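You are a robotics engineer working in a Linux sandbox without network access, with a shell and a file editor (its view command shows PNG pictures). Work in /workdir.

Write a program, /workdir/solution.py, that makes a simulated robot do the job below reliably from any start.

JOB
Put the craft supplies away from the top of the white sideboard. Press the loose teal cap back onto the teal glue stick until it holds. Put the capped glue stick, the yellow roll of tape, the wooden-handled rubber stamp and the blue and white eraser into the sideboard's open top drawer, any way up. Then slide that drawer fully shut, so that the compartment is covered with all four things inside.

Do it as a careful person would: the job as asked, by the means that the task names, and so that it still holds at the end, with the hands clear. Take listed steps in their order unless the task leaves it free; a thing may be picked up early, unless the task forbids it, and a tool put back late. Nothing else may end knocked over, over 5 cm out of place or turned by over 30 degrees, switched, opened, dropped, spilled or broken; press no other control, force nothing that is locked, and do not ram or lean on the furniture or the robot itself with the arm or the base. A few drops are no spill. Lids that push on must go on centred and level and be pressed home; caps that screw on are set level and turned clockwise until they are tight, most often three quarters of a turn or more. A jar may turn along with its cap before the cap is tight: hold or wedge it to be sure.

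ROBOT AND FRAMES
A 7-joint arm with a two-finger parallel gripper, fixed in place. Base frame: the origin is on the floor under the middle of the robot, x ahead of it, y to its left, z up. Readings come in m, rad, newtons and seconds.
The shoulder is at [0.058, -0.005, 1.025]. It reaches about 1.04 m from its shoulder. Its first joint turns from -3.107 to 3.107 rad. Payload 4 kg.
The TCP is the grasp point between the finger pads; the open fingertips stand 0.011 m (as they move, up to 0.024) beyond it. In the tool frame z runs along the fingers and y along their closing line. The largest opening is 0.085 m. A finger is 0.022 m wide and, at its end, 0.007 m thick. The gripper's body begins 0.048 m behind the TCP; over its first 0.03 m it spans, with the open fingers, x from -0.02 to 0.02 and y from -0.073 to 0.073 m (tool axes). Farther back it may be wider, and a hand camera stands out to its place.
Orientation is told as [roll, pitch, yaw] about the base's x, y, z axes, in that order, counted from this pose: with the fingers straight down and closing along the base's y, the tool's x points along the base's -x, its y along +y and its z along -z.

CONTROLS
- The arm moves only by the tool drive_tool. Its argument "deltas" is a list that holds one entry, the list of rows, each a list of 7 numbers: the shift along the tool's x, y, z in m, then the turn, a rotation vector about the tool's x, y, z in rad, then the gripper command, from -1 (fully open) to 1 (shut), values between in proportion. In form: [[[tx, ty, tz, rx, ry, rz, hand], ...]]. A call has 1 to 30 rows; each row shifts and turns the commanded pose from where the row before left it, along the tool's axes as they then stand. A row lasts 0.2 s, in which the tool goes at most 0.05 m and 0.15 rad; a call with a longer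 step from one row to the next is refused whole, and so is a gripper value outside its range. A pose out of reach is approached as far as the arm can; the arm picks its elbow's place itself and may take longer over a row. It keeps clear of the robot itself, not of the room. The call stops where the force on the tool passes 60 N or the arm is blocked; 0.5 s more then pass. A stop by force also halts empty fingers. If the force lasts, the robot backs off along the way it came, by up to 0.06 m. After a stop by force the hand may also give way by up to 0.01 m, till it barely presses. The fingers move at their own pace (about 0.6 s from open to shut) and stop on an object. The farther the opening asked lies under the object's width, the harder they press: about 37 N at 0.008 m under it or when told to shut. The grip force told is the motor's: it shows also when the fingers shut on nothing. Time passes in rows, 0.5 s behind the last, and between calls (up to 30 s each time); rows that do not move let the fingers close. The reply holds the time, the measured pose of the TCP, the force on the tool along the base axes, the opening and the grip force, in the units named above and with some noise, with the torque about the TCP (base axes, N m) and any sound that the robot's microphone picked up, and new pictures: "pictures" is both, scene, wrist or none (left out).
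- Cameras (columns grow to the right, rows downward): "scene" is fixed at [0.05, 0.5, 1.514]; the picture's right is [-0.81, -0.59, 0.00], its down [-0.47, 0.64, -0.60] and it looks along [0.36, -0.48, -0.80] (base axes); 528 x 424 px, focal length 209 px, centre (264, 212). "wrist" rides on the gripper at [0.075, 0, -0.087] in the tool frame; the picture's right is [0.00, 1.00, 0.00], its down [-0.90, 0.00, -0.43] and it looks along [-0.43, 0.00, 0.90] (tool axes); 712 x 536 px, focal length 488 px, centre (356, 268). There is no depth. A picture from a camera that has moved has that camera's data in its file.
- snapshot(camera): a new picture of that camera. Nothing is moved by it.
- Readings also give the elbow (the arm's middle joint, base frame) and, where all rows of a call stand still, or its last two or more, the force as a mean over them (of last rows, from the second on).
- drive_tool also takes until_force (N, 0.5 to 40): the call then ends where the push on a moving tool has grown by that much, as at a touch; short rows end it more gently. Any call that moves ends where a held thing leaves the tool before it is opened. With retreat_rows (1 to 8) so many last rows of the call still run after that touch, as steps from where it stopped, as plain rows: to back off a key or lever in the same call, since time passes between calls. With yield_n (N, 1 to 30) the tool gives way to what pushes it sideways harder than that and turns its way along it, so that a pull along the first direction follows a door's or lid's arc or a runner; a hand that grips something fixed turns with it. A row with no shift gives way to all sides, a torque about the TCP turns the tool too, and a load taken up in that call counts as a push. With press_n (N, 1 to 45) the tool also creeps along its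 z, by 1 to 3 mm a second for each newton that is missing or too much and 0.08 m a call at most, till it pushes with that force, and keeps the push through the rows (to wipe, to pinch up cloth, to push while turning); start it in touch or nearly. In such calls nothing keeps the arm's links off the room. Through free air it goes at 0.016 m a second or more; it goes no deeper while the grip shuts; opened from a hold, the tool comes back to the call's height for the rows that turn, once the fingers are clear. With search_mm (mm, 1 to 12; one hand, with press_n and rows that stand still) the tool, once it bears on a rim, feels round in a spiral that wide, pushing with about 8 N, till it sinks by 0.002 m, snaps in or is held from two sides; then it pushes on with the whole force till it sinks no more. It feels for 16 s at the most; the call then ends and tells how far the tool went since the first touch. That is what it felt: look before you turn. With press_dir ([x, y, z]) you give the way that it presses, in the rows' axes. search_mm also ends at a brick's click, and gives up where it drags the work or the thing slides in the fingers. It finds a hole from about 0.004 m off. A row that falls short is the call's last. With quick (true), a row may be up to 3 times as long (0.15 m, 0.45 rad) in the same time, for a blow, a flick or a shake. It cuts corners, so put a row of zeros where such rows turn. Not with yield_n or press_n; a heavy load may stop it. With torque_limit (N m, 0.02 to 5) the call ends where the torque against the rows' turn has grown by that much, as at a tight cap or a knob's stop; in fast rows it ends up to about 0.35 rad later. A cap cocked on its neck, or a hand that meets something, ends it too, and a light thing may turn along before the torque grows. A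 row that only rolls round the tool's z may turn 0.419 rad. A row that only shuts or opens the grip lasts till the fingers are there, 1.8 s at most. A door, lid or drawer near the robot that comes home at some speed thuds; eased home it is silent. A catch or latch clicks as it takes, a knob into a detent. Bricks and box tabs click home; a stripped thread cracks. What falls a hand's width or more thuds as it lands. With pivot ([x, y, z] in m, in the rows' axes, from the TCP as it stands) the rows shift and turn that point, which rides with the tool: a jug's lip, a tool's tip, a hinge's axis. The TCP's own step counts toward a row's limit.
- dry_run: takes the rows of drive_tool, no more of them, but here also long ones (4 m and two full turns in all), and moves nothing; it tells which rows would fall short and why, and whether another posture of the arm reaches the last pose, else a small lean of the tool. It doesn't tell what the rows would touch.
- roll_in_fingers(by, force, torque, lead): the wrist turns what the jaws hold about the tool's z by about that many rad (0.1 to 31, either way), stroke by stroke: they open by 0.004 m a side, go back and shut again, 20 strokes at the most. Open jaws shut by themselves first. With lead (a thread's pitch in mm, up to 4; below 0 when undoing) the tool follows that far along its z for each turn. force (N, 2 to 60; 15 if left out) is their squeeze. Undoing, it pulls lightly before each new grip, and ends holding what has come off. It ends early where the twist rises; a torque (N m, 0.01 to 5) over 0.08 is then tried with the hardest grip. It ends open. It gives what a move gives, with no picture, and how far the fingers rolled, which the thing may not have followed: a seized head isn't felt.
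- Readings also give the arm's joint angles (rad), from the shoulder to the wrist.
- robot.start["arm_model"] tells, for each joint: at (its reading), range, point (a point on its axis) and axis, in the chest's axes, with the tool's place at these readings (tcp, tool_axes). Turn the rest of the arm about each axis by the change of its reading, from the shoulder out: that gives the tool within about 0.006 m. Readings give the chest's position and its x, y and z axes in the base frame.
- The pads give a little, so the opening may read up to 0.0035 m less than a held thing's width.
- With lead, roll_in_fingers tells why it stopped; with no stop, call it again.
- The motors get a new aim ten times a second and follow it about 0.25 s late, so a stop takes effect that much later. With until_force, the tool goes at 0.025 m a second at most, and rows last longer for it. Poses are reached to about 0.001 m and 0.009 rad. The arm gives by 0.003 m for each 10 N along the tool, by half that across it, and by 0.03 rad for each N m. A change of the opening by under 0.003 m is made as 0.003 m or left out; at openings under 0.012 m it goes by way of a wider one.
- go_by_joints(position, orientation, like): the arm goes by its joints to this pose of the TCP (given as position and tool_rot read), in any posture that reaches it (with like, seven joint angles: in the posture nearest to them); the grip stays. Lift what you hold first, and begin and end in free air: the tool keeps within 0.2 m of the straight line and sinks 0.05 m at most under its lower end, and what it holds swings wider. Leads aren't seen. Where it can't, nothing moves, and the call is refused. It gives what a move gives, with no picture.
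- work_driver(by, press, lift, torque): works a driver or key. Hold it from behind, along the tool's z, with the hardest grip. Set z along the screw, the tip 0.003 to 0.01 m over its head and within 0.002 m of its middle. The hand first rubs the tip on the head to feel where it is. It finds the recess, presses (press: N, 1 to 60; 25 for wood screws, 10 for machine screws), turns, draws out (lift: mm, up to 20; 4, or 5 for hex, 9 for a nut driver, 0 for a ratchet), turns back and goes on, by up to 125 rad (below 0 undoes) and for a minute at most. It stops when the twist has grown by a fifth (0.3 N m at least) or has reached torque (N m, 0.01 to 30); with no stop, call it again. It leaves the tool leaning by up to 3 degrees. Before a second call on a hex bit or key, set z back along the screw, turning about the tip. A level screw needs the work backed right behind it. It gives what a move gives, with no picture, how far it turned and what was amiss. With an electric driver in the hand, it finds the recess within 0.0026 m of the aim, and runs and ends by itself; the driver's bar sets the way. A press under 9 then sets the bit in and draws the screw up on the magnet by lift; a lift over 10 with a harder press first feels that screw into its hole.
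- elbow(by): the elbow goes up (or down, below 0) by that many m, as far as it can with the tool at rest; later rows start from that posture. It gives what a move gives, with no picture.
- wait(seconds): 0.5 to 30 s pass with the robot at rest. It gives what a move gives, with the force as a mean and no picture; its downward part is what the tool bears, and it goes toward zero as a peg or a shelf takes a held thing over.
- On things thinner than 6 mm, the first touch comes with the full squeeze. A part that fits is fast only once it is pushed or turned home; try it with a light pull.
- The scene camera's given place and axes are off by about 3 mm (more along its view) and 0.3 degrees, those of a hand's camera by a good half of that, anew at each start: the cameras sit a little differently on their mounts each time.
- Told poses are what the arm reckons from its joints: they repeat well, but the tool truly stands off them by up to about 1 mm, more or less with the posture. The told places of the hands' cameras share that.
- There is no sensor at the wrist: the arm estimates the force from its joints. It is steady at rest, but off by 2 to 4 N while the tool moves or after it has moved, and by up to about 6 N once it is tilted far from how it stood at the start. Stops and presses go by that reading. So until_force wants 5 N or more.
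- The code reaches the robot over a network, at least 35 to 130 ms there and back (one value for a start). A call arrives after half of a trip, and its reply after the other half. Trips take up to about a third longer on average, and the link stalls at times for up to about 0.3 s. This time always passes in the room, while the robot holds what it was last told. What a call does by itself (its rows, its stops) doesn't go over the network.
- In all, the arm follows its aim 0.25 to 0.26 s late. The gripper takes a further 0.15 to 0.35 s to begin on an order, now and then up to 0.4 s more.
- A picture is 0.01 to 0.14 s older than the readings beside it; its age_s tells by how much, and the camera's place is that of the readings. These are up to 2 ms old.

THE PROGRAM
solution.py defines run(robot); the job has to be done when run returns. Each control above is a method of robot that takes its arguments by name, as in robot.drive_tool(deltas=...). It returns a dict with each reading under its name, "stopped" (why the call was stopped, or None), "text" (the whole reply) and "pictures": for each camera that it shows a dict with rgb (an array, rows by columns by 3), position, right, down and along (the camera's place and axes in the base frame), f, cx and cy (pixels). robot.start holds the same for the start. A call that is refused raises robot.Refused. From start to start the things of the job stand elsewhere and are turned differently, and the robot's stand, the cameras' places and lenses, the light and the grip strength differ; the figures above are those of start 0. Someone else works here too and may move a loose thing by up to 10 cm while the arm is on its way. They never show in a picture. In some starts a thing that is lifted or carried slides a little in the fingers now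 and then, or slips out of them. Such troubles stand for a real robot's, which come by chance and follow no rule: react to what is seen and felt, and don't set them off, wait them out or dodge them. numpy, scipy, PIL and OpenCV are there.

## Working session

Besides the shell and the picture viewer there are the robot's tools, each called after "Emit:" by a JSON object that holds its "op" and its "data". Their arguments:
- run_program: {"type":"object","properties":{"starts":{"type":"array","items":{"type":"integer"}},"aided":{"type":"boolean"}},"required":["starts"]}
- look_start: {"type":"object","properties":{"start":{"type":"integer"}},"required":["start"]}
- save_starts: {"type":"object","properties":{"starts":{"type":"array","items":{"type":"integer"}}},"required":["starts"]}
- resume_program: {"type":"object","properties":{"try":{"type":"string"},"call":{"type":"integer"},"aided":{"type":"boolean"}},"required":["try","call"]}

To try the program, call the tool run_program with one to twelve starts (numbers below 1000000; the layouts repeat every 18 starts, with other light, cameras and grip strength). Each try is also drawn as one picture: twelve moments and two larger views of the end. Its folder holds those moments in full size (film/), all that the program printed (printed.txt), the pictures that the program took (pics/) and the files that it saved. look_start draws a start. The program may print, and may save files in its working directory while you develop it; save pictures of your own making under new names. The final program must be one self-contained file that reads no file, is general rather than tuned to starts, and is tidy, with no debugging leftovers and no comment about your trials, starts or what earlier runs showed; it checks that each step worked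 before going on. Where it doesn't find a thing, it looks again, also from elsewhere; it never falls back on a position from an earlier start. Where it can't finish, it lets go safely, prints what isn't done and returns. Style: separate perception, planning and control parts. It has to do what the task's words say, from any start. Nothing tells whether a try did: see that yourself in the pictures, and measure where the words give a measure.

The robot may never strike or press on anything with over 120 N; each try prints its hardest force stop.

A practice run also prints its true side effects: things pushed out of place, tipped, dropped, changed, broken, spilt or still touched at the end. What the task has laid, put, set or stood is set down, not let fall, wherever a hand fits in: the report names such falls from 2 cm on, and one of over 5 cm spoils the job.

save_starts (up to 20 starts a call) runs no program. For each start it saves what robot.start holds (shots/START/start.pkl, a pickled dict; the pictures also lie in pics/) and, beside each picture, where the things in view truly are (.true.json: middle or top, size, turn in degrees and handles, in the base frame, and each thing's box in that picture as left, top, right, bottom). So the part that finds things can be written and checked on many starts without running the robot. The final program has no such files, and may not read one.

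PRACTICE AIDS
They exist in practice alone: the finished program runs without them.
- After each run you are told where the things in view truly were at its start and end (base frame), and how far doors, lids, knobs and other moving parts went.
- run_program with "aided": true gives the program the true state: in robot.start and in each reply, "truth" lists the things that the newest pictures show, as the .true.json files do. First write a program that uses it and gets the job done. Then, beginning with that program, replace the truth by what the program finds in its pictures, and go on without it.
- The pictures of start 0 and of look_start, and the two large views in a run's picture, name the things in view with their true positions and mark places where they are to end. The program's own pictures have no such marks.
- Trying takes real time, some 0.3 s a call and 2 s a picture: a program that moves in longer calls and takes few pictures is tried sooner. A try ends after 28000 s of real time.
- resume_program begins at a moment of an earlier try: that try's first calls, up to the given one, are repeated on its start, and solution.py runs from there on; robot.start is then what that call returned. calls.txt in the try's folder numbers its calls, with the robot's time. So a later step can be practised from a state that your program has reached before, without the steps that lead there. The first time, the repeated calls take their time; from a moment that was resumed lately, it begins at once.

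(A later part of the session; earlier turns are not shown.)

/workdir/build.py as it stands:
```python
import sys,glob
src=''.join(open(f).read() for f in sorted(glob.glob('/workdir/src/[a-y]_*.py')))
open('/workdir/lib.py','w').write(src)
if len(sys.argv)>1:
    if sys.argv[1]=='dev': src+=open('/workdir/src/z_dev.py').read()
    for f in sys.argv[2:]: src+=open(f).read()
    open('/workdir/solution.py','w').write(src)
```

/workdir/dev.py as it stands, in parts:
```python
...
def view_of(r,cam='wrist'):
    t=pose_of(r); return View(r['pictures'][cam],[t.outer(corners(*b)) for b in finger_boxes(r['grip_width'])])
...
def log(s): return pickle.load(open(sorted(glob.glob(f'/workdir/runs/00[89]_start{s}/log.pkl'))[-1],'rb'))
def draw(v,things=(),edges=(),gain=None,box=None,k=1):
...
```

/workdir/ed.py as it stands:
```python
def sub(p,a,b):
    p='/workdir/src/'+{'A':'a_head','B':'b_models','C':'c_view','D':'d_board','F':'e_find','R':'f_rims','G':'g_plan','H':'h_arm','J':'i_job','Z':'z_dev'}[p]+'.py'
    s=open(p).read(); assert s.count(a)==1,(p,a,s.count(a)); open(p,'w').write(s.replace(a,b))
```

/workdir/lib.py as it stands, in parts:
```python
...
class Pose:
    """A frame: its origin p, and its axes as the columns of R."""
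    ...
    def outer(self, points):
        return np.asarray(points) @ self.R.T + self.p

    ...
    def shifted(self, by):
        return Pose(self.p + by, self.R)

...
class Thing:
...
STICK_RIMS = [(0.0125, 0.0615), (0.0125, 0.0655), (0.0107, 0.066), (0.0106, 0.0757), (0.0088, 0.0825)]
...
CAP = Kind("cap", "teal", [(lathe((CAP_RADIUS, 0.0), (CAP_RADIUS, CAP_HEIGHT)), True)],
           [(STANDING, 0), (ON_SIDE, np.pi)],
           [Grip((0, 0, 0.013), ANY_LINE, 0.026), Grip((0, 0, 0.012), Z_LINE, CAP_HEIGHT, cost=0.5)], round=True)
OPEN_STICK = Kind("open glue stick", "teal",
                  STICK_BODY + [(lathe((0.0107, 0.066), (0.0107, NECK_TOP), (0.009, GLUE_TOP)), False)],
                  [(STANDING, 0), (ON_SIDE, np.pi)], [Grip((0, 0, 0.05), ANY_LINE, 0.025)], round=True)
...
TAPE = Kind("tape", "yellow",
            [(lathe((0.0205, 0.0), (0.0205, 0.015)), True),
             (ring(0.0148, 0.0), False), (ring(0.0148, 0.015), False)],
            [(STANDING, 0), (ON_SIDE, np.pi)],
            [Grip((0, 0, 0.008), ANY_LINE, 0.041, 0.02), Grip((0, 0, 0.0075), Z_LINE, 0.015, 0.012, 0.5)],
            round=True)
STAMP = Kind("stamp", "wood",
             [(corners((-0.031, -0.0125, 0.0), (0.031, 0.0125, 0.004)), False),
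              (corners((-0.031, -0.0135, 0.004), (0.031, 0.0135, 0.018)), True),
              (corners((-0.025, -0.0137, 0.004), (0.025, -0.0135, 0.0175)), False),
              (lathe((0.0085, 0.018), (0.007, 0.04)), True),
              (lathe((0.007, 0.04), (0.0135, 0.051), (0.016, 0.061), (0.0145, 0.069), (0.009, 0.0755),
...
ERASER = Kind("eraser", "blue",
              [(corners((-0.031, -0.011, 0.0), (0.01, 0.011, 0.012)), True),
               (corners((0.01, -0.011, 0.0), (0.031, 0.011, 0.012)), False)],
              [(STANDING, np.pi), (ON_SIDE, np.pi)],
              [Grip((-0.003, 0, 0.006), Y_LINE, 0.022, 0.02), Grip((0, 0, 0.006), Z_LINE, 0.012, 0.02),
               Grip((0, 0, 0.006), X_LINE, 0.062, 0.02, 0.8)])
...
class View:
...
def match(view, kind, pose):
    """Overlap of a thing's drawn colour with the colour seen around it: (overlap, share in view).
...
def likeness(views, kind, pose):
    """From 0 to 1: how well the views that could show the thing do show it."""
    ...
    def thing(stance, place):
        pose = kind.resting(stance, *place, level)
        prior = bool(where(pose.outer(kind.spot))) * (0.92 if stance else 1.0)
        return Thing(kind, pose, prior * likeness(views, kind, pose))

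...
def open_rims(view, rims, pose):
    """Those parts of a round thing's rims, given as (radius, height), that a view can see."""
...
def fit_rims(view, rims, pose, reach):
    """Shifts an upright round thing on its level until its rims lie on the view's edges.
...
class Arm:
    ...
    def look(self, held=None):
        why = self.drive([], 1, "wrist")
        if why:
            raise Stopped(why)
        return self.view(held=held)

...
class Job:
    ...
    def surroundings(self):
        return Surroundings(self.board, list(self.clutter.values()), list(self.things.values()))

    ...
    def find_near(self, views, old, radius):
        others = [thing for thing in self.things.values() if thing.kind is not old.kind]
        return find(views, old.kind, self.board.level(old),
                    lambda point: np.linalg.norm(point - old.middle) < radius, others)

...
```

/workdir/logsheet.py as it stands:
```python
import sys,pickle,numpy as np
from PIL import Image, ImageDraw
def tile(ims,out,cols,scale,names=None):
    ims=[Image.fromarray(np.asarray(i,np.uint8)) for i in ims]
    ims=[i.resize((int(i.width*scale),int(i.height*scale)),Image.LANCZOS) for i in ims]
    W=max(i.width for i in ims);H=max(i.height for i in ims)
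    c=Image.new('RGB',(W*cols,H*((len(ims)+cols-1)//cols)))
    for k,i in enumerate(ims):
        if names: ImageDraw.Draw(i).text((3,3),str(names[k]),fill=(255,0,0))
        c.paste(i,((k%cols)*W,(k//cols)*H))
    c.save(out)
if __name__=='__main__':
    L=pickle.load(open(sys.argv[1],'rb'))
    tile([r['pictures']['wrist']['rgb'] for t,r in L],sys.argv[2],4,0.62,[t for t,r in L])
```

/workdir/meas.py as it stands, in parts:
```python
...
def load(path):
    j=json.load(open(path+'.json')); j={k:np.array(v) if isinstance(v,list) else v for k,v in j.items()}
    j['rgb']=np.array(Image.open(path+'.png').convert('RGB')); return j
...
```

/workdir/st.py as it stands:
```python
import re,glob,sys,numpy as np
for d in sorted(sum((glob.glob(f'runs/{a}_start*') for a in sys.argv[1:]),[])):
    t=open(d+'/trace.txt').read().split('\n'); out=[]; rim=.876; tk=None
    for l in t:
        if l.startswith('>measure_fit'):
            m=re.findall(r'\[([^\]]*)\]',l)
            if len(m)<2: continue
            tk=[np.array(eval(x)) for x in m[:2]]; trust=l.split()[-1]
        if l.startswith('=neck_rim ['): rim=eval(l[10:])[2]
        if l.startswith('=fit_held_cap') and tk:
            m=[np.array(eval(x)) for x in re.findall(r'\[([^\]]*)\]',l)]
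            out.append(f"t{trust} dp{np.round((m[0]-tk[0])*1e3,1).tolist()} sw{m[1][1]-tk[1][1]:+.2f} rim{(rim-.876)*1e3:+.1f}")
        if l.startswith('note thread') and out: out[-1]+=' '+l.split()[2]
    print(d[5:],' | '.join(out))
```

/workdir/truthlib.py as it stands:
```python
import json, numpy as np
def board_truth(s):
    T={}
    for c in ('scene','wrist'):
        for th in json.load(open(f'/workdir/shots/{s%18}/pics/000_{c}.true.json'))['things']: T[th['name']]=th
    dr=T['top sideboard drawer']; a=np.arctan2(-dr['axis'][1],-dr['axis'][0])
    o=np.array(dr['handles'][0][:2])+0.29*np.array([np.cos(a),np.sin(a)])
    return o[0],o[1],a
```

```bash
cd /workdir && sed -n '/^>survey/,/^>measure_fit/p' runs/040_start55/trace.txt | cut -c1-215 | head -130; n=$(grep -n "arm was blocked" runs/040_start55/trace.txt | head -1 | cut -d: -f1); echo ....; sed -n "$((n-14)),$((n+14))p" runs/040_start55/trace.txt | cut -c1-215
```

```text
>survey _ 0 [_ _ ..]
  #9 9 t38.3 p[0.4873, 0.4236, 1.0956] w0.0853 F[0.59, -0.55, -0.36] q[0.4, 0.3, -0.4, 1.7, 0.3, 0.5, -0.2]   g0.0 PIC5
  #10 9 t40.7 p[0.3602, 0.5609, 1.0952] w0.0853 F[0.66, -0.07, 0.57] q[0.7, 0.4, -0.5, 1.6, 0.3, 0.5, -0.2]   g0.1 PIC6
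  #11 9 t43.1 p[0.2608, 0.7133, 1.0957] w0.0853 F[0.07, -1.32, -0.4] q[0.8, 0.7, -0.8, 1.1, 0.3, 0.8, 0.3]   g0.2 PIC7
=fit_sideboard [<board [0.786, -0.637, -0.266, 0.279]> 0.554]
=find <cap [0.41, 0.6209, 0.812] up1.00 L0.84>
=find <open glue stick [0.3501, 0.627, 0.8418] up1.00 L0.73>
=find <open glue stick [0.3504, 0.6273, 0.8418] up1.00 L0.73>
=find <cap [0.41, 0.6209, 0.812] up1.00 L0.84>
=find <tape [0.4374, 0.6846, 0.8075] up1.00 L0.77>
=find <stamp [0.4755, 0.6035, 0.839] up1.00 L0.87>
=find <eraser [0.6002, 0.6648, 0.806] up1.00 L0.73>
>cap_stick _
>stand_up _ cap
>locate _ cap
=locate <cap [0.41, 0.6209, 0.812] up1.00 L0.84>
=stand_up <cap [0.41, 0.6209, 0.812] up1.00 L0.84>
>stand_up _ open glue stick
>locate _ open glue stick
=locate <open glue stick [0.3504, 0.6273, 0.8418] up1.00 L0.73>
=stand_up <open glue stick [0.3504, 0.6273, 0.8418] up1.00 L0.73>
>pick _ cap _
>locate _ cap
=locate <cap [0.41, 0.6209, 0.812] up1.00 L0.84>
=plan_grasps [<grasp <[0.4079, 0.6201, 0.828] [0.35, 0.15, 0.0]> 0.026 0.052 cr7.6> <grasp <[0.4078, 0.6209, 0.828] [0.0, 0.15, 0.0]> 0.026 0.052 cr6.9> ..]
=plan_grasps [<grasp <[0.4071, 0.6158, 0.8289] [1.05, 0.35, 0.0]> 0.026 0.052 cr0.0> <grasp <[0.4081, 0.6154, 0.8289] [1.22, 0.35, 0.0]> 0.026 0.052 cr0.0> ..]
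=plan_grasps [<grasp <[0.405, 0.618, 0.8289] [0.52, 0.35, 0.0]> 0.026 0.052 cr0.0> <grasp <[0.4046, 0.6189, 0.8289] [0.35, 0.35, 0.0]> 0.026 0.052 cr0.0> ..]
=plan_grasps [<grasp <[0.3494, 0.6244, 0.8623] [1.22, 0.25, 0.0]> 0.025 0.051 cr0.0> <grasp <[0.3489, 0.6232, 0.8619] [1.22, 0.35, 0.0]> 0.025 0.051 cr0.0> ..]
=plan_grasps [<grasp <[0.4078, 0.6209, 0.828] [0.0, 0.15, 0.0]> 0.026 0.052 cr6.6> <grasp <[0.4079, 0.6201, 0.828] [0.35, 0.15, 0.0]> 0.026 0.052 cr7.6> ..]
=plan_grasps [<grasp <[0.4332, 0.6838, 0.8278] [0.17, 0.45, -0.0]> 0.041 0.055 cr1.6> <grasp <[0.4332, 0.6838, 0.8278] [0.17, 0.45, -0.0]> 0.041 0.067 cr2.6> ..]
=plan_grasps [<grasp <[0.4129, 0.6158, 0.8289] [2.09, 0.35, 0.0]> 0.026 0.052 cr0.0> <grasp <[0.4137, 0.6144, 0.829] [2.09, 0.45, 0.0]> 0.026 0.052 cr0.0> ..]
=plan_grasps [<grasp <[0.475, 0.6029, 0.8641] [0.97, 0.25, 0.0]> 0.032 0.058 cr0.0> <grasp <[0.4749, 0.6026, 0.864] [0.97, 0.35, -0.0]> 0.032 0.058 cr0.0> ..]
=neighbour_in_way <open glue stick [0.3504, 0.6273, 0.8418] up1.00 L0.73>
>take _ open glue stick
>locate _ open glue stick
=locate <open glue stick [0.3504, 0.6273, 0.8418] up1.00 L0.73>
  #12 elbow t65.8 p[0.2608, 0.7131, 1.0959] w0.0853 F[1.3, -0.5, -0.8] q[1.0, 0.6, -0.2, 1.1, -0.3, 0.8, 0.6] by=0.25   g0.1 
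  TEXT out of reach, approached as far as the arm can: row 1
>choose_grasp _ <open glue stick [0.3504, 0.6273, 0.8418] up1.00 L0.73> _
=plan_grasps [<grasp <[0.3494, 0.6244, 0.8623] [1.22, 0.25, 0.0]> 0.025 0.051 cr0.0> <grasp <[0.3489, 0.6232, 0.8619] [1.22, 0.35, 0.0]> 0.025 0.051 cr0.0> ..]
=can_do True
=choose_grasp <grasp <[0.3494, 0.6244, 0.8623] [1.22, 0.25, 0.0]> 0.025 0.051 cr0.0>
  #14 12 t69.0 p[0.3454, 0.6135, 0.9715] w0.0853 F[1.4, 0.49, -0.94] q[1.2, 0.8, 0.1, 1.0, -0.1, 1.1, 0.2]   g0.1 PIC8
>refresh _ _ open glue stick
=find None
=find <cap [0.4103, 0.6218, 0.812] up1.00 L0.82>
=find <tape [0.4378, 0.685, 0.8075] up1.00 L0.81>
=find <stamp [0.4737, 0.6034, 0.839] up1.00 L0.91>
!take Trouble the open glue stick is not where it was
!pick Trouble the open glue stick is not where it was
!cap_stick Trouble the open glue stick is not where it was
>let_go _
  #15 5 t71.5 p[0.3454, 0.6135, 0.9715] w0.0853 F[1.55, 0.52, -0.9] q[1.2, 0.8, 0.1, 1.0, -0.1, 1.1, 0.2]   g0.2 
  #16 6 t73.2 p[0.3453, 0.6136, 1.0116] w0.0853 F[0.5, 0.0, -1.6] q[1.2, 0.7, 0.1, 0.9, -0.1, 1.2, 0.2]   g0.1 
  #17 4 t74.6 p[0.3454, 0.6136, 1.0419] w0.0853 F[0.21, -0.36, 0.31] q[1.2, 0.7, 0.1, 0.8, -0.1, 1.3, 0.1]   g0.0 
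>cap_stick _
>stand_up _ cap
>locate _ cap
>survey _ 0
  #18 11 t77.4 p[0.2616, 0.7156, 1.0956] w0.0853 F[1.36, -1.11, -0.7] q[1.1, 0.6, -0.2, 1.1, -0.3, 0.8, 0.7]   g0.0 PIC9
  #19 9 t79.7 p[0.3603, 0.5632, 1.0955] w0.0853 F[-0.08, -0.22, -0.33] q[1.1, 0.3, 0.1, 1.6, -0.2, 0.5, 0.2]   g0.2 PIC10
  #20 9 t82.1 p[0.4866, 0.4245, 1.0957] w0.0853 F[0.46, -0.33, -0.36] q[1.0, 0.2, 0.3, 1.7, -0.2, 0.5, 0.2]   g0.2 PIC11
=find <cap [0.4109, 0.6217, 0.812] up1.00 L0.84>
=find <open glue stick [0.3495, 0.6271, 0.8418] up1.00 L0.67>
=find <open glue stick [0.3495, 0.6271, 0.8418] up1.00 L0.67>
=find <cap [0.4109, 0.6217, 0.812] up1.00 L0.84>
=find <tape [0.4378, 0.6851, 0.8075] up1.00 L0.79>
=find <stamp [0.4764, 0.6042, 0.839] up1.00 L0.87>
=find <eraser [0.5994, 0.6661, 0.806] up1.00 L0.73>
=locate <cap [0.4109, 0.6217, 0.812] up1.00 L0.84>
=stand_up <cap [0.4109, 0.6217, 0.812] up1.00 L0.84>
>stand_up _ open glue stick
>locate _ open glue stick
=locate <open glue stick [0.3495, 0.6271, 0.8418] up1.00 L0.67>
=stand_up <open glue stick [0.3495, 0.6271, 0.8418] up1.00 L0.67>
>pick _ cap _
>locate _ cap
=locate <cap [0.4109, 0.6217, 0.812] up1.00 L0.84>
=plan_grasps [<grasp <[0.4086, 0.6217, 0.828] [0.0, 0.15, 0.0]> 0.026 0.052 cr5.2> <grasp <[0.4086, 0.6217, 0.828] [0.0, 0.15, 0.0]> 0.026 0.040 cr5.1> ..]
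=neighbour_in_way None
>take _ cap _
>locate _ cap
=locate <cap [0.4109, 0.6217, 0.812] up1.00 L0.84>
>choose_grasp _ <cap [0.4109, 0.6217, 0.812] up1.00 L0.84> _
=plan_grasps [<grasp <[0.4086, 0.6217, 0.828] [0.0, 0.15, 0.0]> 0.026 0.052 cr5.2> <grasp <[0.4086, 0.6217, 0.828] [0.0, 0.15, 0.0]> 0.026 0.040 cr5.1> ..]
=can_do True
=choose_grasp <grasp <[0.4086, 0.6217, 0.828] [0.0, 0.15, 0.0]> 0.026 0.052 cr5.2>
  #22 15 t94.9 p[0.402, 0.6219, 0.9367] w0.0525 F[-0.36, -0.14, 0.27] q[1.2, 1.1, 0.5, 0.4, -0.3, 1.6, -1.0]   g0.1 PIC12
>refresh _ _ cap
=find <cap [0.4108, 0.6226, 0.812] up1.00 L0.80>
=find <open glue stick [0.3493, 0.6276, 0.8418] up1.00 L0.68>
=find <tape [0.4374, 0.6861, 0.8075] up1.00 L0.80>
=find <stamp [0.475, 0.6036, 0.839] up1.00 L0.91>
=find None
=refresh <cap [0.4108, 0.6226, 0.812] up1.00 L0.80>
>choose_grasp _ <cap [0.4108, 0.6226, 0.812] up1.00 L0.80> _
=plan_grasps [<grasp <[0.4085, 0.6226, 0.828] [0.0, 0.15, 0.0]> 0.026 0.052 cr5.4> <grasp <[0.4085, 0.6226, 0.828] [0.0, 0.15, 0.0]> 0.026 0.040 cr5.2> ..]
=can_do True
=choose_grasp <grasp <[0.4085, 0.6226, 0.828] [0.0, 0.15, 0.0]> 0.026 0.052 cr5.4>
  #24 5 t99.5 p[0.4019, 0.6226, 0.9371] w0.0525 F[-0.53, 0.32, 0.24] q[1.2, 1.1, 0.5, 0.4, -0.3, 1.6, -1.0]   g0.0 
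  #25 11 t102.3 p[0.405, 0.6224, 0.8814] w0.0525 F[0.7, 0.9, 0.0] q[1.2, 1.1, 0.5, 0.5, -0.3, 1.5, -1.0] until_force=8   g0.0 
  #26 1 t103.1 p[0.4053, 0.6224, 0.8819] w0.0525 F[0.59, 1.13, -0.09] q[1.2, 1.1, 0.5, 0.5, -0.3, 1.5, -1.0]   g0.1 PIC13
=match [0.764 0.9993]
  #27 11 t105.9 p[0.4091, 0.6225, 0.8267] w0.0525 F[-0.4, -0.1, 0.0] q[1.2, 1.2, 0.5, 0.6, -0.3, 1.3, -1.0] until_force=8   g0.1 
  #28 5 t108.0 p[0.4089, 0.6227, 0.827] w0.0261 F[-0.28, 0.04, 0.38] q[1.2, 1.2, 0.5, 0.6, -0.3, 1.3, -1.0]   g30.8 
>measure_fit _ <[-0.0022, -0.0001, 0.027] [-0.0, 0.15, 0.0]> 0.0028
....
  #91 6 t267.8 p[0.0507, 0.6035, 0.648] w0.0821 F[0.0, -1.0, -1.0] q[1.4, 1.2, -0.1, 1.2, -0.4, 0.8, 2.0]   g0.0 
  #92 10 t270.3 p[0.0489, 0.6048, 0.9098] w0.0821 F[0.66, -0.8, -0.46] q[1.4, 0.8, -0.0, 1.1, -0.3, 1.3, 1.8]   g0.1 
>check_drawer _
>inspect_drawer _
  #93 20 t276.5 p[0.1277, 0.5908, 0.9253] w0.0847 F[0.31, -0.34, -0.27] q[1.7, 0.5, 0.2, 1.7, 0.2, 0.5, -0.5]   g0.1 PIC22
  TRUTH washi tape roll [0.436, 0.687, 0.807] -> [0.137, 0.655, 0.583] tilt 0
  TRUTH eraser [0.599, 0.667, 0.806] -> [0.079, 0.634, 0.581] tilt 0
  #94 8 t278.7 p[0.2231, 0.4782, 0.9175] w0.0847 F[0.33, -0.15, -0.7] q[1.7, 0.4, 0.4, 2.1, 0.4, 0.1, -0.7]   g0.1 PIC23
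=find <glue stick [0.2079, 0.5109, 0.6212] up1.00 L0.75>
=find <tape [0.1385, 0.6534, 0.5835] up1.00 L0.79>
=find <stamp [0.1723, 0.5827, 0.615] up1.00 L0.89>
=find <eraser [0.079, 0.6297, 0.582] up1.00 L0.70>
>shut_drawer _
=can_do True
  #96 10 t281.4 p[0.2235, 0.4776, 0.9172] w0.0 F[1.1, 0.5, 0.0] q[1.7, 0.4, 0.4, 2.1, 0.4, 0.1, -0.7] STOP: the arm was blocked (arm near the robot's body); the commanded pose i  g25.3 
  TEXT stops so far: 1 | stopped in row 3: the arm was blocked (arm near the robot's body); the commanded pose is now the measured one
!shut_drawer Stopped stopped in row 3: the arm was blocked (arm near the robot's body); the commanded pose is now the measured one
>let_go _
  #97 5 t283.4 p[0.2234, 0.4778, 0.9172] w0.02 F[0.15, 0.99, -0.09] q[1.7, 0.4, 0.4, 2.1, 0.4, 0.1, -0.7]   g0.0 
  TEXT stops so far: 1
  #98 6 t285.1 p[0.2232, 0.4782, 0.958] w0.02 F[0.3, -0.8, -0.5] q[1.7, 0.3, 0.4, 2.1, 0.4, 0.3, -0.7]   g0.0 
  TEXT stops so far: 1
  #99 4 t286.5 p[0.2235, 0.478, 0.9874] w0.02 F[-0.23, 0.06, -1.1] q[1.7, 0.2, 0.4, 2.0, 0.3, 0.4, -0.6]   g0.1 
  TEXT stops so far: 1
  #100 8 t288.7 p[0.2034, 0.4986, 1.1339] w0.02 F[0.38, -0.81, -0.14] q[1.7, 0.1, 0.3, 1.6, 0.3, 0.9, -0.5]   g0.0 
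  TEXT stops so far: 1
  #101 go_by_joints t292.5 p[0.2045, 0.498, 1.1342] w0.02 F[0.4, -0.8, -0.4] q[0.7, 0.2, -0.5, 1.5, -0.2, 1.0, 0.6] position=[0.2038165086876224, 0.49841086527245937, 1.1336270262044714] orientation=[2.2204460492503
  TEXT stops so far: 1
>shut_drawer _
```

```bash
cd /workdir && cat > t56.py <<'EOF'
from dev import *
L=pickle.load(open('runs/040_start55/log.pkl','rb'))
v=view_of(L[8][1]); old=Pose(np.array([0.3504, 0.6273,0.8]),np.eye(3))
print([t['centre'] for t in L[8][1]['truth'] if t['name']=='glue stick'])
p,s=fit_rims(v,STICK_RIMS,old,0.008); print(p.p,s,match(v,OPEN_STICK,p),likeness([v],OPEN_STICK,p))
for d in ((.03,0),(0,.04),(-.04,0),(0,-.03),(.06,-.006),(0.087,0.058),(0.125,-0.024),(.015,0),(0,.02)):
    q,s=fit_rims(v,STICK_RIMS,old.shifted([*d,0]),0.008); print(d,round(s,2))
cv2.imwrite('v/a.png',draw(v,edges=[p.outer(open_rims(v,STICK_RIMS,p)[0][::4])])[...,::-1])
EOF
python t56.py
```

```text
[[0.349, 0.629, 0.842]]
[0.3499 0.6269 0.8   ] 0.5648134743782348 (np.float64(0.054252894419544145), 0.9976415094339622) 0.0009032432002868789
(0.03, 0) 0.22
(0, 0.04) 0.13
(-0.04, 0) 0.13
(0, -0.03) 0.13
(0.06, -0.006) 0.43
(0.087, 0.058) 0.6
(0.125, -0.024) 0.35
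(0.015, 0) 0.28
(0, 0.02) 0.3
```

View /workdir/v/a.png

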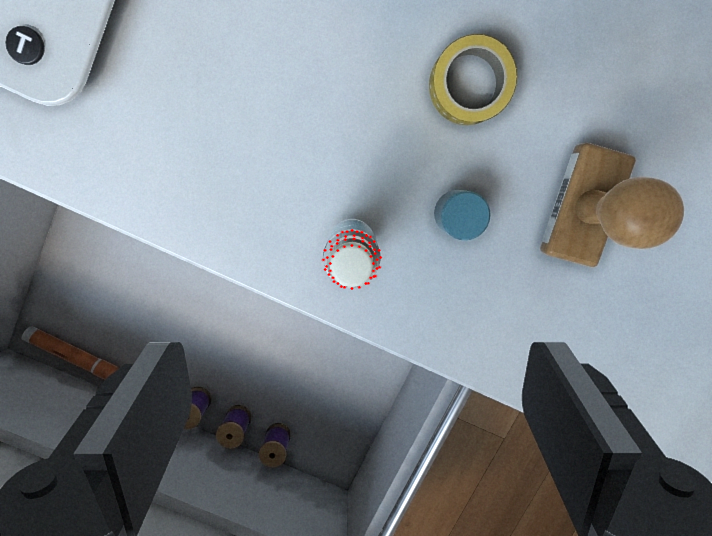

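```bash
cd /workdir && cat > e5.py <<'EOF'
from ed import sub
sub('R','''def neck_rim(views, near):''','''def stick_by_rims(view, old):
    """An upright open stick about where it was, or None. From above its label hardly shows, but its rims do."""
    if old.kind is not OPEN_STICK or not old.upright:
        return None
    pose, plainness = fit_rims(view, STICK_RIMS, old.pose, 0.008)
    return Thing(OPEN_STICK, pose, plainness) if plainness > 0.42 else None


def neck_rim(views, near):''')
sub('J','''                new = self.find_near([view], old, 0.13)
''','''                new = self.find_near([view], old, 0.13) or stick_by_rims(view, old)
''')
sub('J','''        overlap, share = match(arm.look(), kind, thing.pose)
        if share > 0.3 and overlap < 0.25:
''','''        view = arm.look()
        overlap, share = match(view, kind, thing.pose)
        if share > 0.3 and overlap < 0.25 and not stick_by_rims(view, thing):
''')
sub('G','HEMMED_IN = 7.0 ','HEMMED_IN = 8.5 ')
sub('Z',"'neighbour_in_way')","'neighbour_in_way','stick_by_rims')")
EOF
python e5.py && cat > x_aside.py <<'EOF'
_niw=neighbour_in_way; _todo=[OPEN_STICK,TAPE,ERASER]; _todo2=[STAMP]
def neighbour_in_way(thing,reach,surroundings,purpose):
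    todo=_todo if thing.kind is CAP else _todo2 if thing.kind is TAPE else []
    if todo:
        k=todo.pop(0)
        for t in surroundings.things:
            if t.kind is k: return t
    return _niw(thing,reach,surroundings,purpose)
EOF
python build.py dev x_aside.py; awk 'length>120' lib.py
```

```text
(no output)
```

Emit:
{"op": "run_program", "data": {"starts": [55,48,51,58], "aided": true}}

```text
start 55: the program ran to its end; ended at 419 s after 171 calls; force stops 0; side effects: none; picture: runs/041_start55/film.png
truly, at the start (base frame, m): glue stick middle [0.349, 0.629, 0.842], turned -129.0 degrees; top sideboard drawer inside top [0.219, 0.601, 0.576], turned -45.0 degrees; rubber stamp middle [0.475, 0.604, 0.839], turned -125.0 degrees; eraser middle [0.599, 0.667, 0.806], turned -18.0 degrees; top sideboard drawer middle [0.176, 0.557, 0.628], slid to 0.28 (shut 0.0, open 0.348)
truly, at the end (base frame, m): top sideboard drawer middle [0.374, 0.755, 0.628], slid to -0.0 (shut 0.0, open 0.348); kitchen scale middle [0.253, 0.876, 0.809], turned -45.0 degrees; sponge middle [0.593, 0.437, 0.816]; measuring jug middle [0.521, 0.848, 0.872], turned -15.0 degrees; tall glass middle [0.677, 0.718, 0.875], turned 45.0 degrees
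truly, parts that move: top sideboard drawer slides from 0 (shut) to 348 (open) mm: 280 at the start, -0 to 280 on the way, -0 at the end; kitchen scale tare button slides from 0 (shut) to 2 (open) mm: -0 at the start, -0 to -0 on the way, -0 at the end; Advent journal cover turns from 0 (shut) to 175 (open) degrees: -0 at the start, -0 to -0 on the way, -0 at the end; middle sideboard drawer slides from 0 (shut) to 348 (open) mm: 0 at the start, 0 to 0 on the way, 0 at the end; right sideboard door turns from 0 (shut) to 108 (open) degrees: 0 at the start, 0 to 0 on the way, 0 at the end
Trying again: the tape has been moved.
All done.

start 48: the program ran to its end; ended at 429 s after 166 calls; force stops 0; side effects: none; picture: runs/041_start48/film.png
truly, at the start (base frame, m): glue stick middle [0.26, -0.658, 0.842], turned 30.0 degrees; washi tape roll middle [0.465, -0.471, 0.807], turned -179.0 degrees; top sideboard drawer inside top [0.283, -0.537, 0.576], turned -135.0 degrees; rubber stamp middle [0.48, -0.632, 0.839], turned 44.0 degrees; top sideboard drawer middle [0.239, -0.494, 0.628], slid to 0.28 (shut 0.0, open 0.348)
truly, at the end (base frame, m): top sideboard drawer middle [0.437, -0.692, 0.628], slid to -0.0 (shut 0.0, open 0.348); kitchen scale middle [0.651, -0.524, 0.809], turned -135.0 degrees; measuring jug middle [0.624, -0.792, 0.872], turned -105.0 degrees
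truly, parts that move: top sideboard drawer slides from 0 (shut) to 348 (open) mm: 280 at the start, -0 to 280 on the way, -0 at the end; kitchen scale tare button slides from 0 (shut) to 2 (open) mm: -0 at the start, -0 to -0 on the way, -0 at the end; water mister trigger turns from 0 (shut) to 20 (open) degrees: -0 at the start, -0 to -0 on the way, -0 at the end; Advent journal cover turns from 0 (shut) to 175 (open) degrees: -0 at the start, -0 to -0 on the way, -0 at the end; book press crank turns from 0 (shut) to 2520 (open) degrees: 0.1 at the start, 0.1 to 0.1 on the way, 0.1 at the end; book press platen slides from 0 (shut) to 56 (open) mm: 0 at the start, 0 to 0 on the way, 0 at the end; middle sideboard drawer slides from 0 (shut) to 348 (open) mm: 0 at the start, 0 to 0 on the way, 0 at the end
Trying again: the eraser slipped out of the fingers.
All done.

start 51: the program ran to its end; ended at 381 s after 157 calls; force stops 0; side effects: none; picture: runs/041_start51/film.png
truly, at the start (base frame, m): glue stick middle [0.271, -0.683, 0.842], turned -91.0 degrees; washi tape roll middle [0.334, -0.608, 0.807], turned 69.0 degrees; top sideboard drawer inside top [0.32, -0.53, 0.576], turned 180.0 degrees; rubber stamp middle [0.151, -0.741, 0.839], turned -55.0 degrees; top sideboard drawer middle [0.32, -0.468, 0.628], slid to 0.28 (shut 0.0, open 0.348); glue stick cap middle [0.178, -0.68, 0.812], turned -90.0 degrees
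truly, at the end (base frame, m): top sideboard drawer middle [0.32, -0.748, 0.628], slid to -0.0 (shut 0.0, open 0.348); kitchen scale tare button middle [0.413, -0.662, 0.819], slid to -0.0 (shut 0.0, open 0.002); kitchen scale middle [0.468, -0.748, 0.809], turned 180.0 degrees; sponge middle [-0.06, -0.678, 0.816]
truly, parts that move: top sideboard drawer slides from 0 (shut) to 348 (open) mm: 280 at the start, -0 to 280 on the way, -0 at the end; kitchen scale tare button slides from 0 (shut) to 2 (open) mm: -0 at the start, -0 to -0 on the way, -0 at the end; book press crank turns from 0 (shut) to 2520 (open) degrees: 0.1 at the start, 0.1 to 0.1 on the way, 0.1 at the end; book press platen slides from 0 (shut) to 56 (open) mm: 0 at the start, 0 to 0 on the way, 0 at the end; Advent journal cover turns from 0 (shut) to 175 (open) degrees: -0 at the start, -0 to -0 on the way, -0 at the end; left sideboard door turns from 0 (shut) to 108 (open) degrees: 0 at the start, 0 to 0 on the way, 0 at the end
Trying again: the fingers did not close on the tape as they should.
All done.

start 58: the program ran to its end; ended at 370 s after 154 calls; force stops 0; side effects: none; picture: runs/041_start58/film.png
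truly, at the start (base frame, m): glue stick middle [0.769, -0.139, 0.842], turned -13.0 degrees; washi tape roll middle [0.676, -0.243, 0.807], turned 78.0 degrees; top sideboard drawer inside top [0.601, -0.148, 0.576], turned -135.0 degrees; rubber stamp middle [0.583, -0.355, 0.839], turned -110.0 degrees; eraser middle [0.611, -0.536, 0.806], turned 173.0 degrees; top sideboard drawer middle [0.557, -0.105, 0.628], slid to 0.28 (shut 0.0, open 0.348)
truly, at the end (base frame, m): top sideboard drawer middle [0.756, -0.303, 0.628], slid to -0.0 (shut 0.0, open 0.348); kitchen scale middle [0.976, -0.141, 0.809], turned -135.0 degrees; sponge middle [0.437, -0.522, 0.816]; measuring jug middle [0.948, -0.41, 0.872], turned -105.0 degrees
truly, parts that move: top sideboard drawer slides from 0 (shut) to 348 (open) mm: 280 at the start, -0 to 280 on the way, -0 at the end; kitchen scale tare button slides from 0 (shut) to 2 (open) mm: -0 at the start, -0 to -0 on the way, -0 at the end; Advent journal cover turns from 0 (shut) to 175 (open) degrees: -0 at the start, -0 to -0 on the way, -0 at the end
All done.
```

```bash
cd /workdir && for r in 039_start107 041_start51 040_start59 036_start46; do echo "== $r"; n=$(grep -n "did not close" runs/$r/trace.txt | head -1 | cut -d: -f1); sed -n "$((n-9)),$((n))p" runs/$r/trace.txt | grep -v "plan_grasps\|can_do" | cut -c1-170; sed -n "$((n+1)),$((n+40))p" runs/$r/trace.txt | grep "TRUTH\|=locate" | head -3| cut -c1-170; done; grep -h "stick_by_rims <" runs/041_*/trace.txt; python st.py 041
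```

```text
== 039_start107
=choose_grasp <grasp <[0.278, -0.7728, 0.8278] [-0.87, 0.45, 0.0]> 0.041 0.067 cr0.0>
  #52 5 t119.0 p[0.2629, -0.7564, 0.9342] w0.0667 F[0.82, 1.91, -0.44] q[-1.5, 1.0, -0.3, 0.7, 0.1, 1.0, 0.5]   g0.0 
  #53 3 t120.2 p[0.2657, -0.7576, 0.933] w0.0667 F[0.72, 1.6, 0.91] q[-1.5, 1.0, -0.3, 0.7, 0.1, 1.0, 0.5]   g0.1 
  #54 11 t123.0 p[0.2713, -0.7652, 0.8803] w0.0667 F[1.5, 1.0, 2.5] q[-1.5, 1.1, -0.3, 0.7, 0.1, 1.0, 0.5] until_force=8   g0.1 
  #55 1 t123.7 p[0.2713, -0.7652, 0.8806] w0.0667 F[1.52, 0.85, 2.6] q[-1.5, 1.1, -0.3, 0.7, 0.1, 1.0, 0.5]   g0.0 PIC15
=match [0.7546 0.9992]
  #56 11 t126.6 p[0.2764, -0.774, 0.8341] w0.0676 F[0.1, 2.6, 6.5] q[-1.5, 1.2, -0.3, 0.7, 0.1, 0.9, 0.5] until_force=8   g2.1 
  #57 5 t128.9 p[0.2774, -0.7727, 0.8275] w0.0 F[0.56, 1.98, 2.99] q[-1.5, 1.2, -0.3, 0.7, 0.1, 0.9, 0.5]   g33.8 
!take Trouble the fingers did not close on the tape as they should
  TRUTH washi tape roll [0.279, -0.775, 0.807] -> [0.227, -0.785, 0.807] tilt 0
=locate <tape [0.2288, -0.7867, 0.8075] up1.00 L0.76>
=locate <tape [0.2288, -0.7867, 0.8075] up1.00 L0.76>
== 041_start51
=choose_grasp <grasp <[0.3325, -0.6047, 0.8272] [-1.22, 0.25, 0.0]> 0.041 0.067 cr0.0>
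  #27 5 t70.5 p[0.3285, -0.5946, 0.937] w0.0676 F[0.81, 1.05, -0.63] q[-1.1, 0.7, 0.1, 1.2, -0.1, 1.0, -0.0]   g0.0 
  #28 11 t73.3 p[0.3309, -0.5997, 0.8821] w0.0676 F[1.1, -0.5, 1.0] q[-1.1, 0.8, 0.1, 1.2, -0.1, 0.9, -0.0] until_force=8   g0.0 
  #29 1 t74.0 p[0.3309, -0.5997, 0.8825] w0.0676 F[1.11, -0.48, 1.05] q[-1.1, 0.8, 0.1, 1.2, -0.1, 0.9, -0.0]   g0.0 PIC11
=match [0.806 0.9992]
  #30 11 t76.9 p[0.3323, -0.6052, 0.8282] w0.0676 F[-0.3, 0.4, 1.1] q[-1.1, 0.9, 0.1, 1.3, -0.1, 0.8, -0.0] until_force=8   g0.2 
  #31 5 t79.4 p[0.3323, -0.6052, 0.8287] w0.0 F[-0.31, 0.46, 1.07] q[-1.1, 0.9, 0.1, 1.3, -0.1, 0.8, -0.0]   g16.5 
!take Trouble the fingers did not close on the tape as they should
  TRUTH washi tape roll [0.334, -0.608, 0.807] -> [0.274, -0.642, 0.807] tilt 0
=locate <cap [0.1784, -0.6806, 0.812] up1.00 L0.86>
=locate <open glue stick [0.0216, -0.7186, 0.8418] up1.00 L0.71>
== 040_start59
=choose_grasp <grasp <[0.3001, 0.6515, 0.8243] [1.05, 0.45, 0.0]> 0.062 0.085 cr0.1>
  #83 5 t207.6 p[0.2901, 0.6353, 0.9299] w0.0851 F[-3.34, 0.04, -2.19] q[1.2, 0.7, -0.1, 1.4, 0.3, 0.7, -0.4]   g0.0 
  #84 11 t210.3 p[0.2948, 0.6429, 0.877] w0.0851 F[-2.0, 1.5, -0.9] q[1.2, 0.8, -0.1, 1.4, 0.3, 0.6, -0.4] until_force=8   g0.1 
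  #85 1 t211.1 p[0.2948, 0.6429, 0.8773] w0.0851 F[-2.06, 1.39, -0.88] q[1.2, 0.8, -0.1, 1.4, 0.3, 0.6, -0.4]   g0.0 PIC21
=match [0.7073 0.9995]
  #86 11 t213.9 p[0.2998, 0.6514, 0.8241] w0.0851 F[-1.8, 0.6, -0.1] q[1.2, 0.9, -0.1, 1.4, 0.3, 0.5, -0.5] until_force=8   g0.1 
  #87 5 t216.7 p[0.2994, 0.6519, 0.826] w0.0 F[-1.95, 0.97, 0.88] q[1.2, 0.9, -0.1, 1.4, 0.3, 0.5, -0.5]   g20.8 
!take Trouble the fingers did not close on the eraser as they should
  TRUTH eraser [0.3, 0.652, 0.806] -> [0.383, 0.599, 0.806] tilt 0
=locate <eraser [0.3841, 0.5971, 0.806] up1.00 L0.72>
=locate <eraser [0.3841, 0.5971, 0.806] up1.00 L0.72>
== 036_start46
=choose_grasp <grasp <[0.2422, 0.6804, 0.8292] [2.46, 0.45, 0.0]> 0.022 0.048>
  #65 6 t147.9 p[0.2579, 0.668, 0.934] w0.0481 F[1.57, -0.29, 2.26] q[0.9, 1.0, -0.6, 0.7, 0.1, 1.3, 1.2]   g0.1 
  #66 11 t150.7 p[0.2499, 0.6736, 0.8808] w0.0481 F[1.9, -1.5, 1.9] q[0.9, 1.1, -0.6, 0.8, 0.1, 1.2, 1.2] until_force=8   g0.0 
  #67 1 t151.6 p[0.25, 0.6733, 0.8817] w0.0481 F[1.9, -1.47, 1.94] q[0.9, 1.1, -0.6, 0.8, 0.1, 1.2, 1.2]   g0.1 PIC15
=match [0.7486 0.9994]
  #68 11 t154.4 p[0.242, 0.6799, 0.8282] w0.0481 F[2.4, -1.7, 1.5] q[0.9, 1.2, -0.6, 0.9, 0.1, 1.1, 1.2] until_force=8   g0.1 
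  #69 5 t156.7 p[0.2421, 0.6799, 0.8286] w0.0 F[2.26, -1.94, 1.47] q[0.9, 1.2, -0.6, 0.9, 0.1, 1.1, 1.2]   g25.6 
!pick Trouble the fingers did not close on the eraser as they should
  TRUTH eraser [0.243, 0.679, 0.806] -> [0.271, 0.759, 0.806] tilt 0
=locate <eraser [0.2718, 0.7607, 0.806] up1.00 L0.79>
=locate <eraser [0.2718, 0.7607, 0.806] up1.00 L0.79>
=stick_by_rims <open glue stick [0.2594, -0.6582, 0.8418] up1.00 L0.64>
=stick_by_rims <open glue stick [0.2593, -0.6579, 0.8418] up1.00 L0.63>
=stick_by_rims <open glue stick [0.2705, -0.6826, 0.8418] up1.00 L0.60>
=stick_by_rims <open glue stick [0.2706, -0.6825, 0.8418] up1.00 L0.58>
=stick_by_rims <open glue stick [0.35, 0.6269, 0.8418] up1.00 L0.56>
=stick_by_rims <open glue stick [0.3499, 0.6269, 0.8418] up1.00 L0.54>
=stick_by_rims <open glue stick [0.296, 0.7072, 0.8418] up1.00 L0.67>
=stick_by_rims <open glue stick [0.7669, -0.1393, 0.8418] up1.00 L0.58>
=stick_by_rims <open glue stick [0.7668, -0.139, 0.8418] up1.00 L0.56>
041_start48 t0.0028 dp[3.2, 0.4, -3.3] sw+0.00 rim+1.8 True
041_start51 t0.0028 dp[1.3, 1.1, 0.1] sw+0.00 rim+0.4 True
041_start55 t0.0028 dp[-2.5, -0.3, -0.4] sw+0.00 rim-0.1 True
041_start58 t0.0028 dp[0.7, -0.8, -0.5] sw+0.00 rim+0.1 True
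```

```bash
cd /workdir && python build.py final && cp solution.py final_v2.py && python -c "import solution" && grep -nE "truth|pickle|open\(|trace|TODO|debug" solution.py; awk 'length>120' solution.py
cat > last.py <<'EOF'
import sys,glob,cv2,numpy as np
ims=[]
for d in sorted(glob.glob(f'runs/{sys.argv[1]}_start*')):
    im=cv2.imread(sorted(glob.glob(d+'/pics/*_wrist.png'))[int(sys.argv[2]) if len(sys.argv)>2 else -2]).astype(np.float32)
    im=np.clip(im*235/np.percentile(im,97),0,255).astype(np.uint8)[20:440,96:616]
    im=cv2.resize(im,None,fx=.75,fy=.75,interpolation=cv2.INTER_AREA); cv2.putText(im,d.split('start')[1],(4,18),0,.6,(0,0,255),2); ims.append(im)
ims+=[ims[0]*0]*(-len(ims)%4)
cv2.imwrite('v/a.png',np.vstack([np.hstack(ims[i:i+4]) for i in range(0,len(ims),4)]))
EOF
```

```text
(no output)
```

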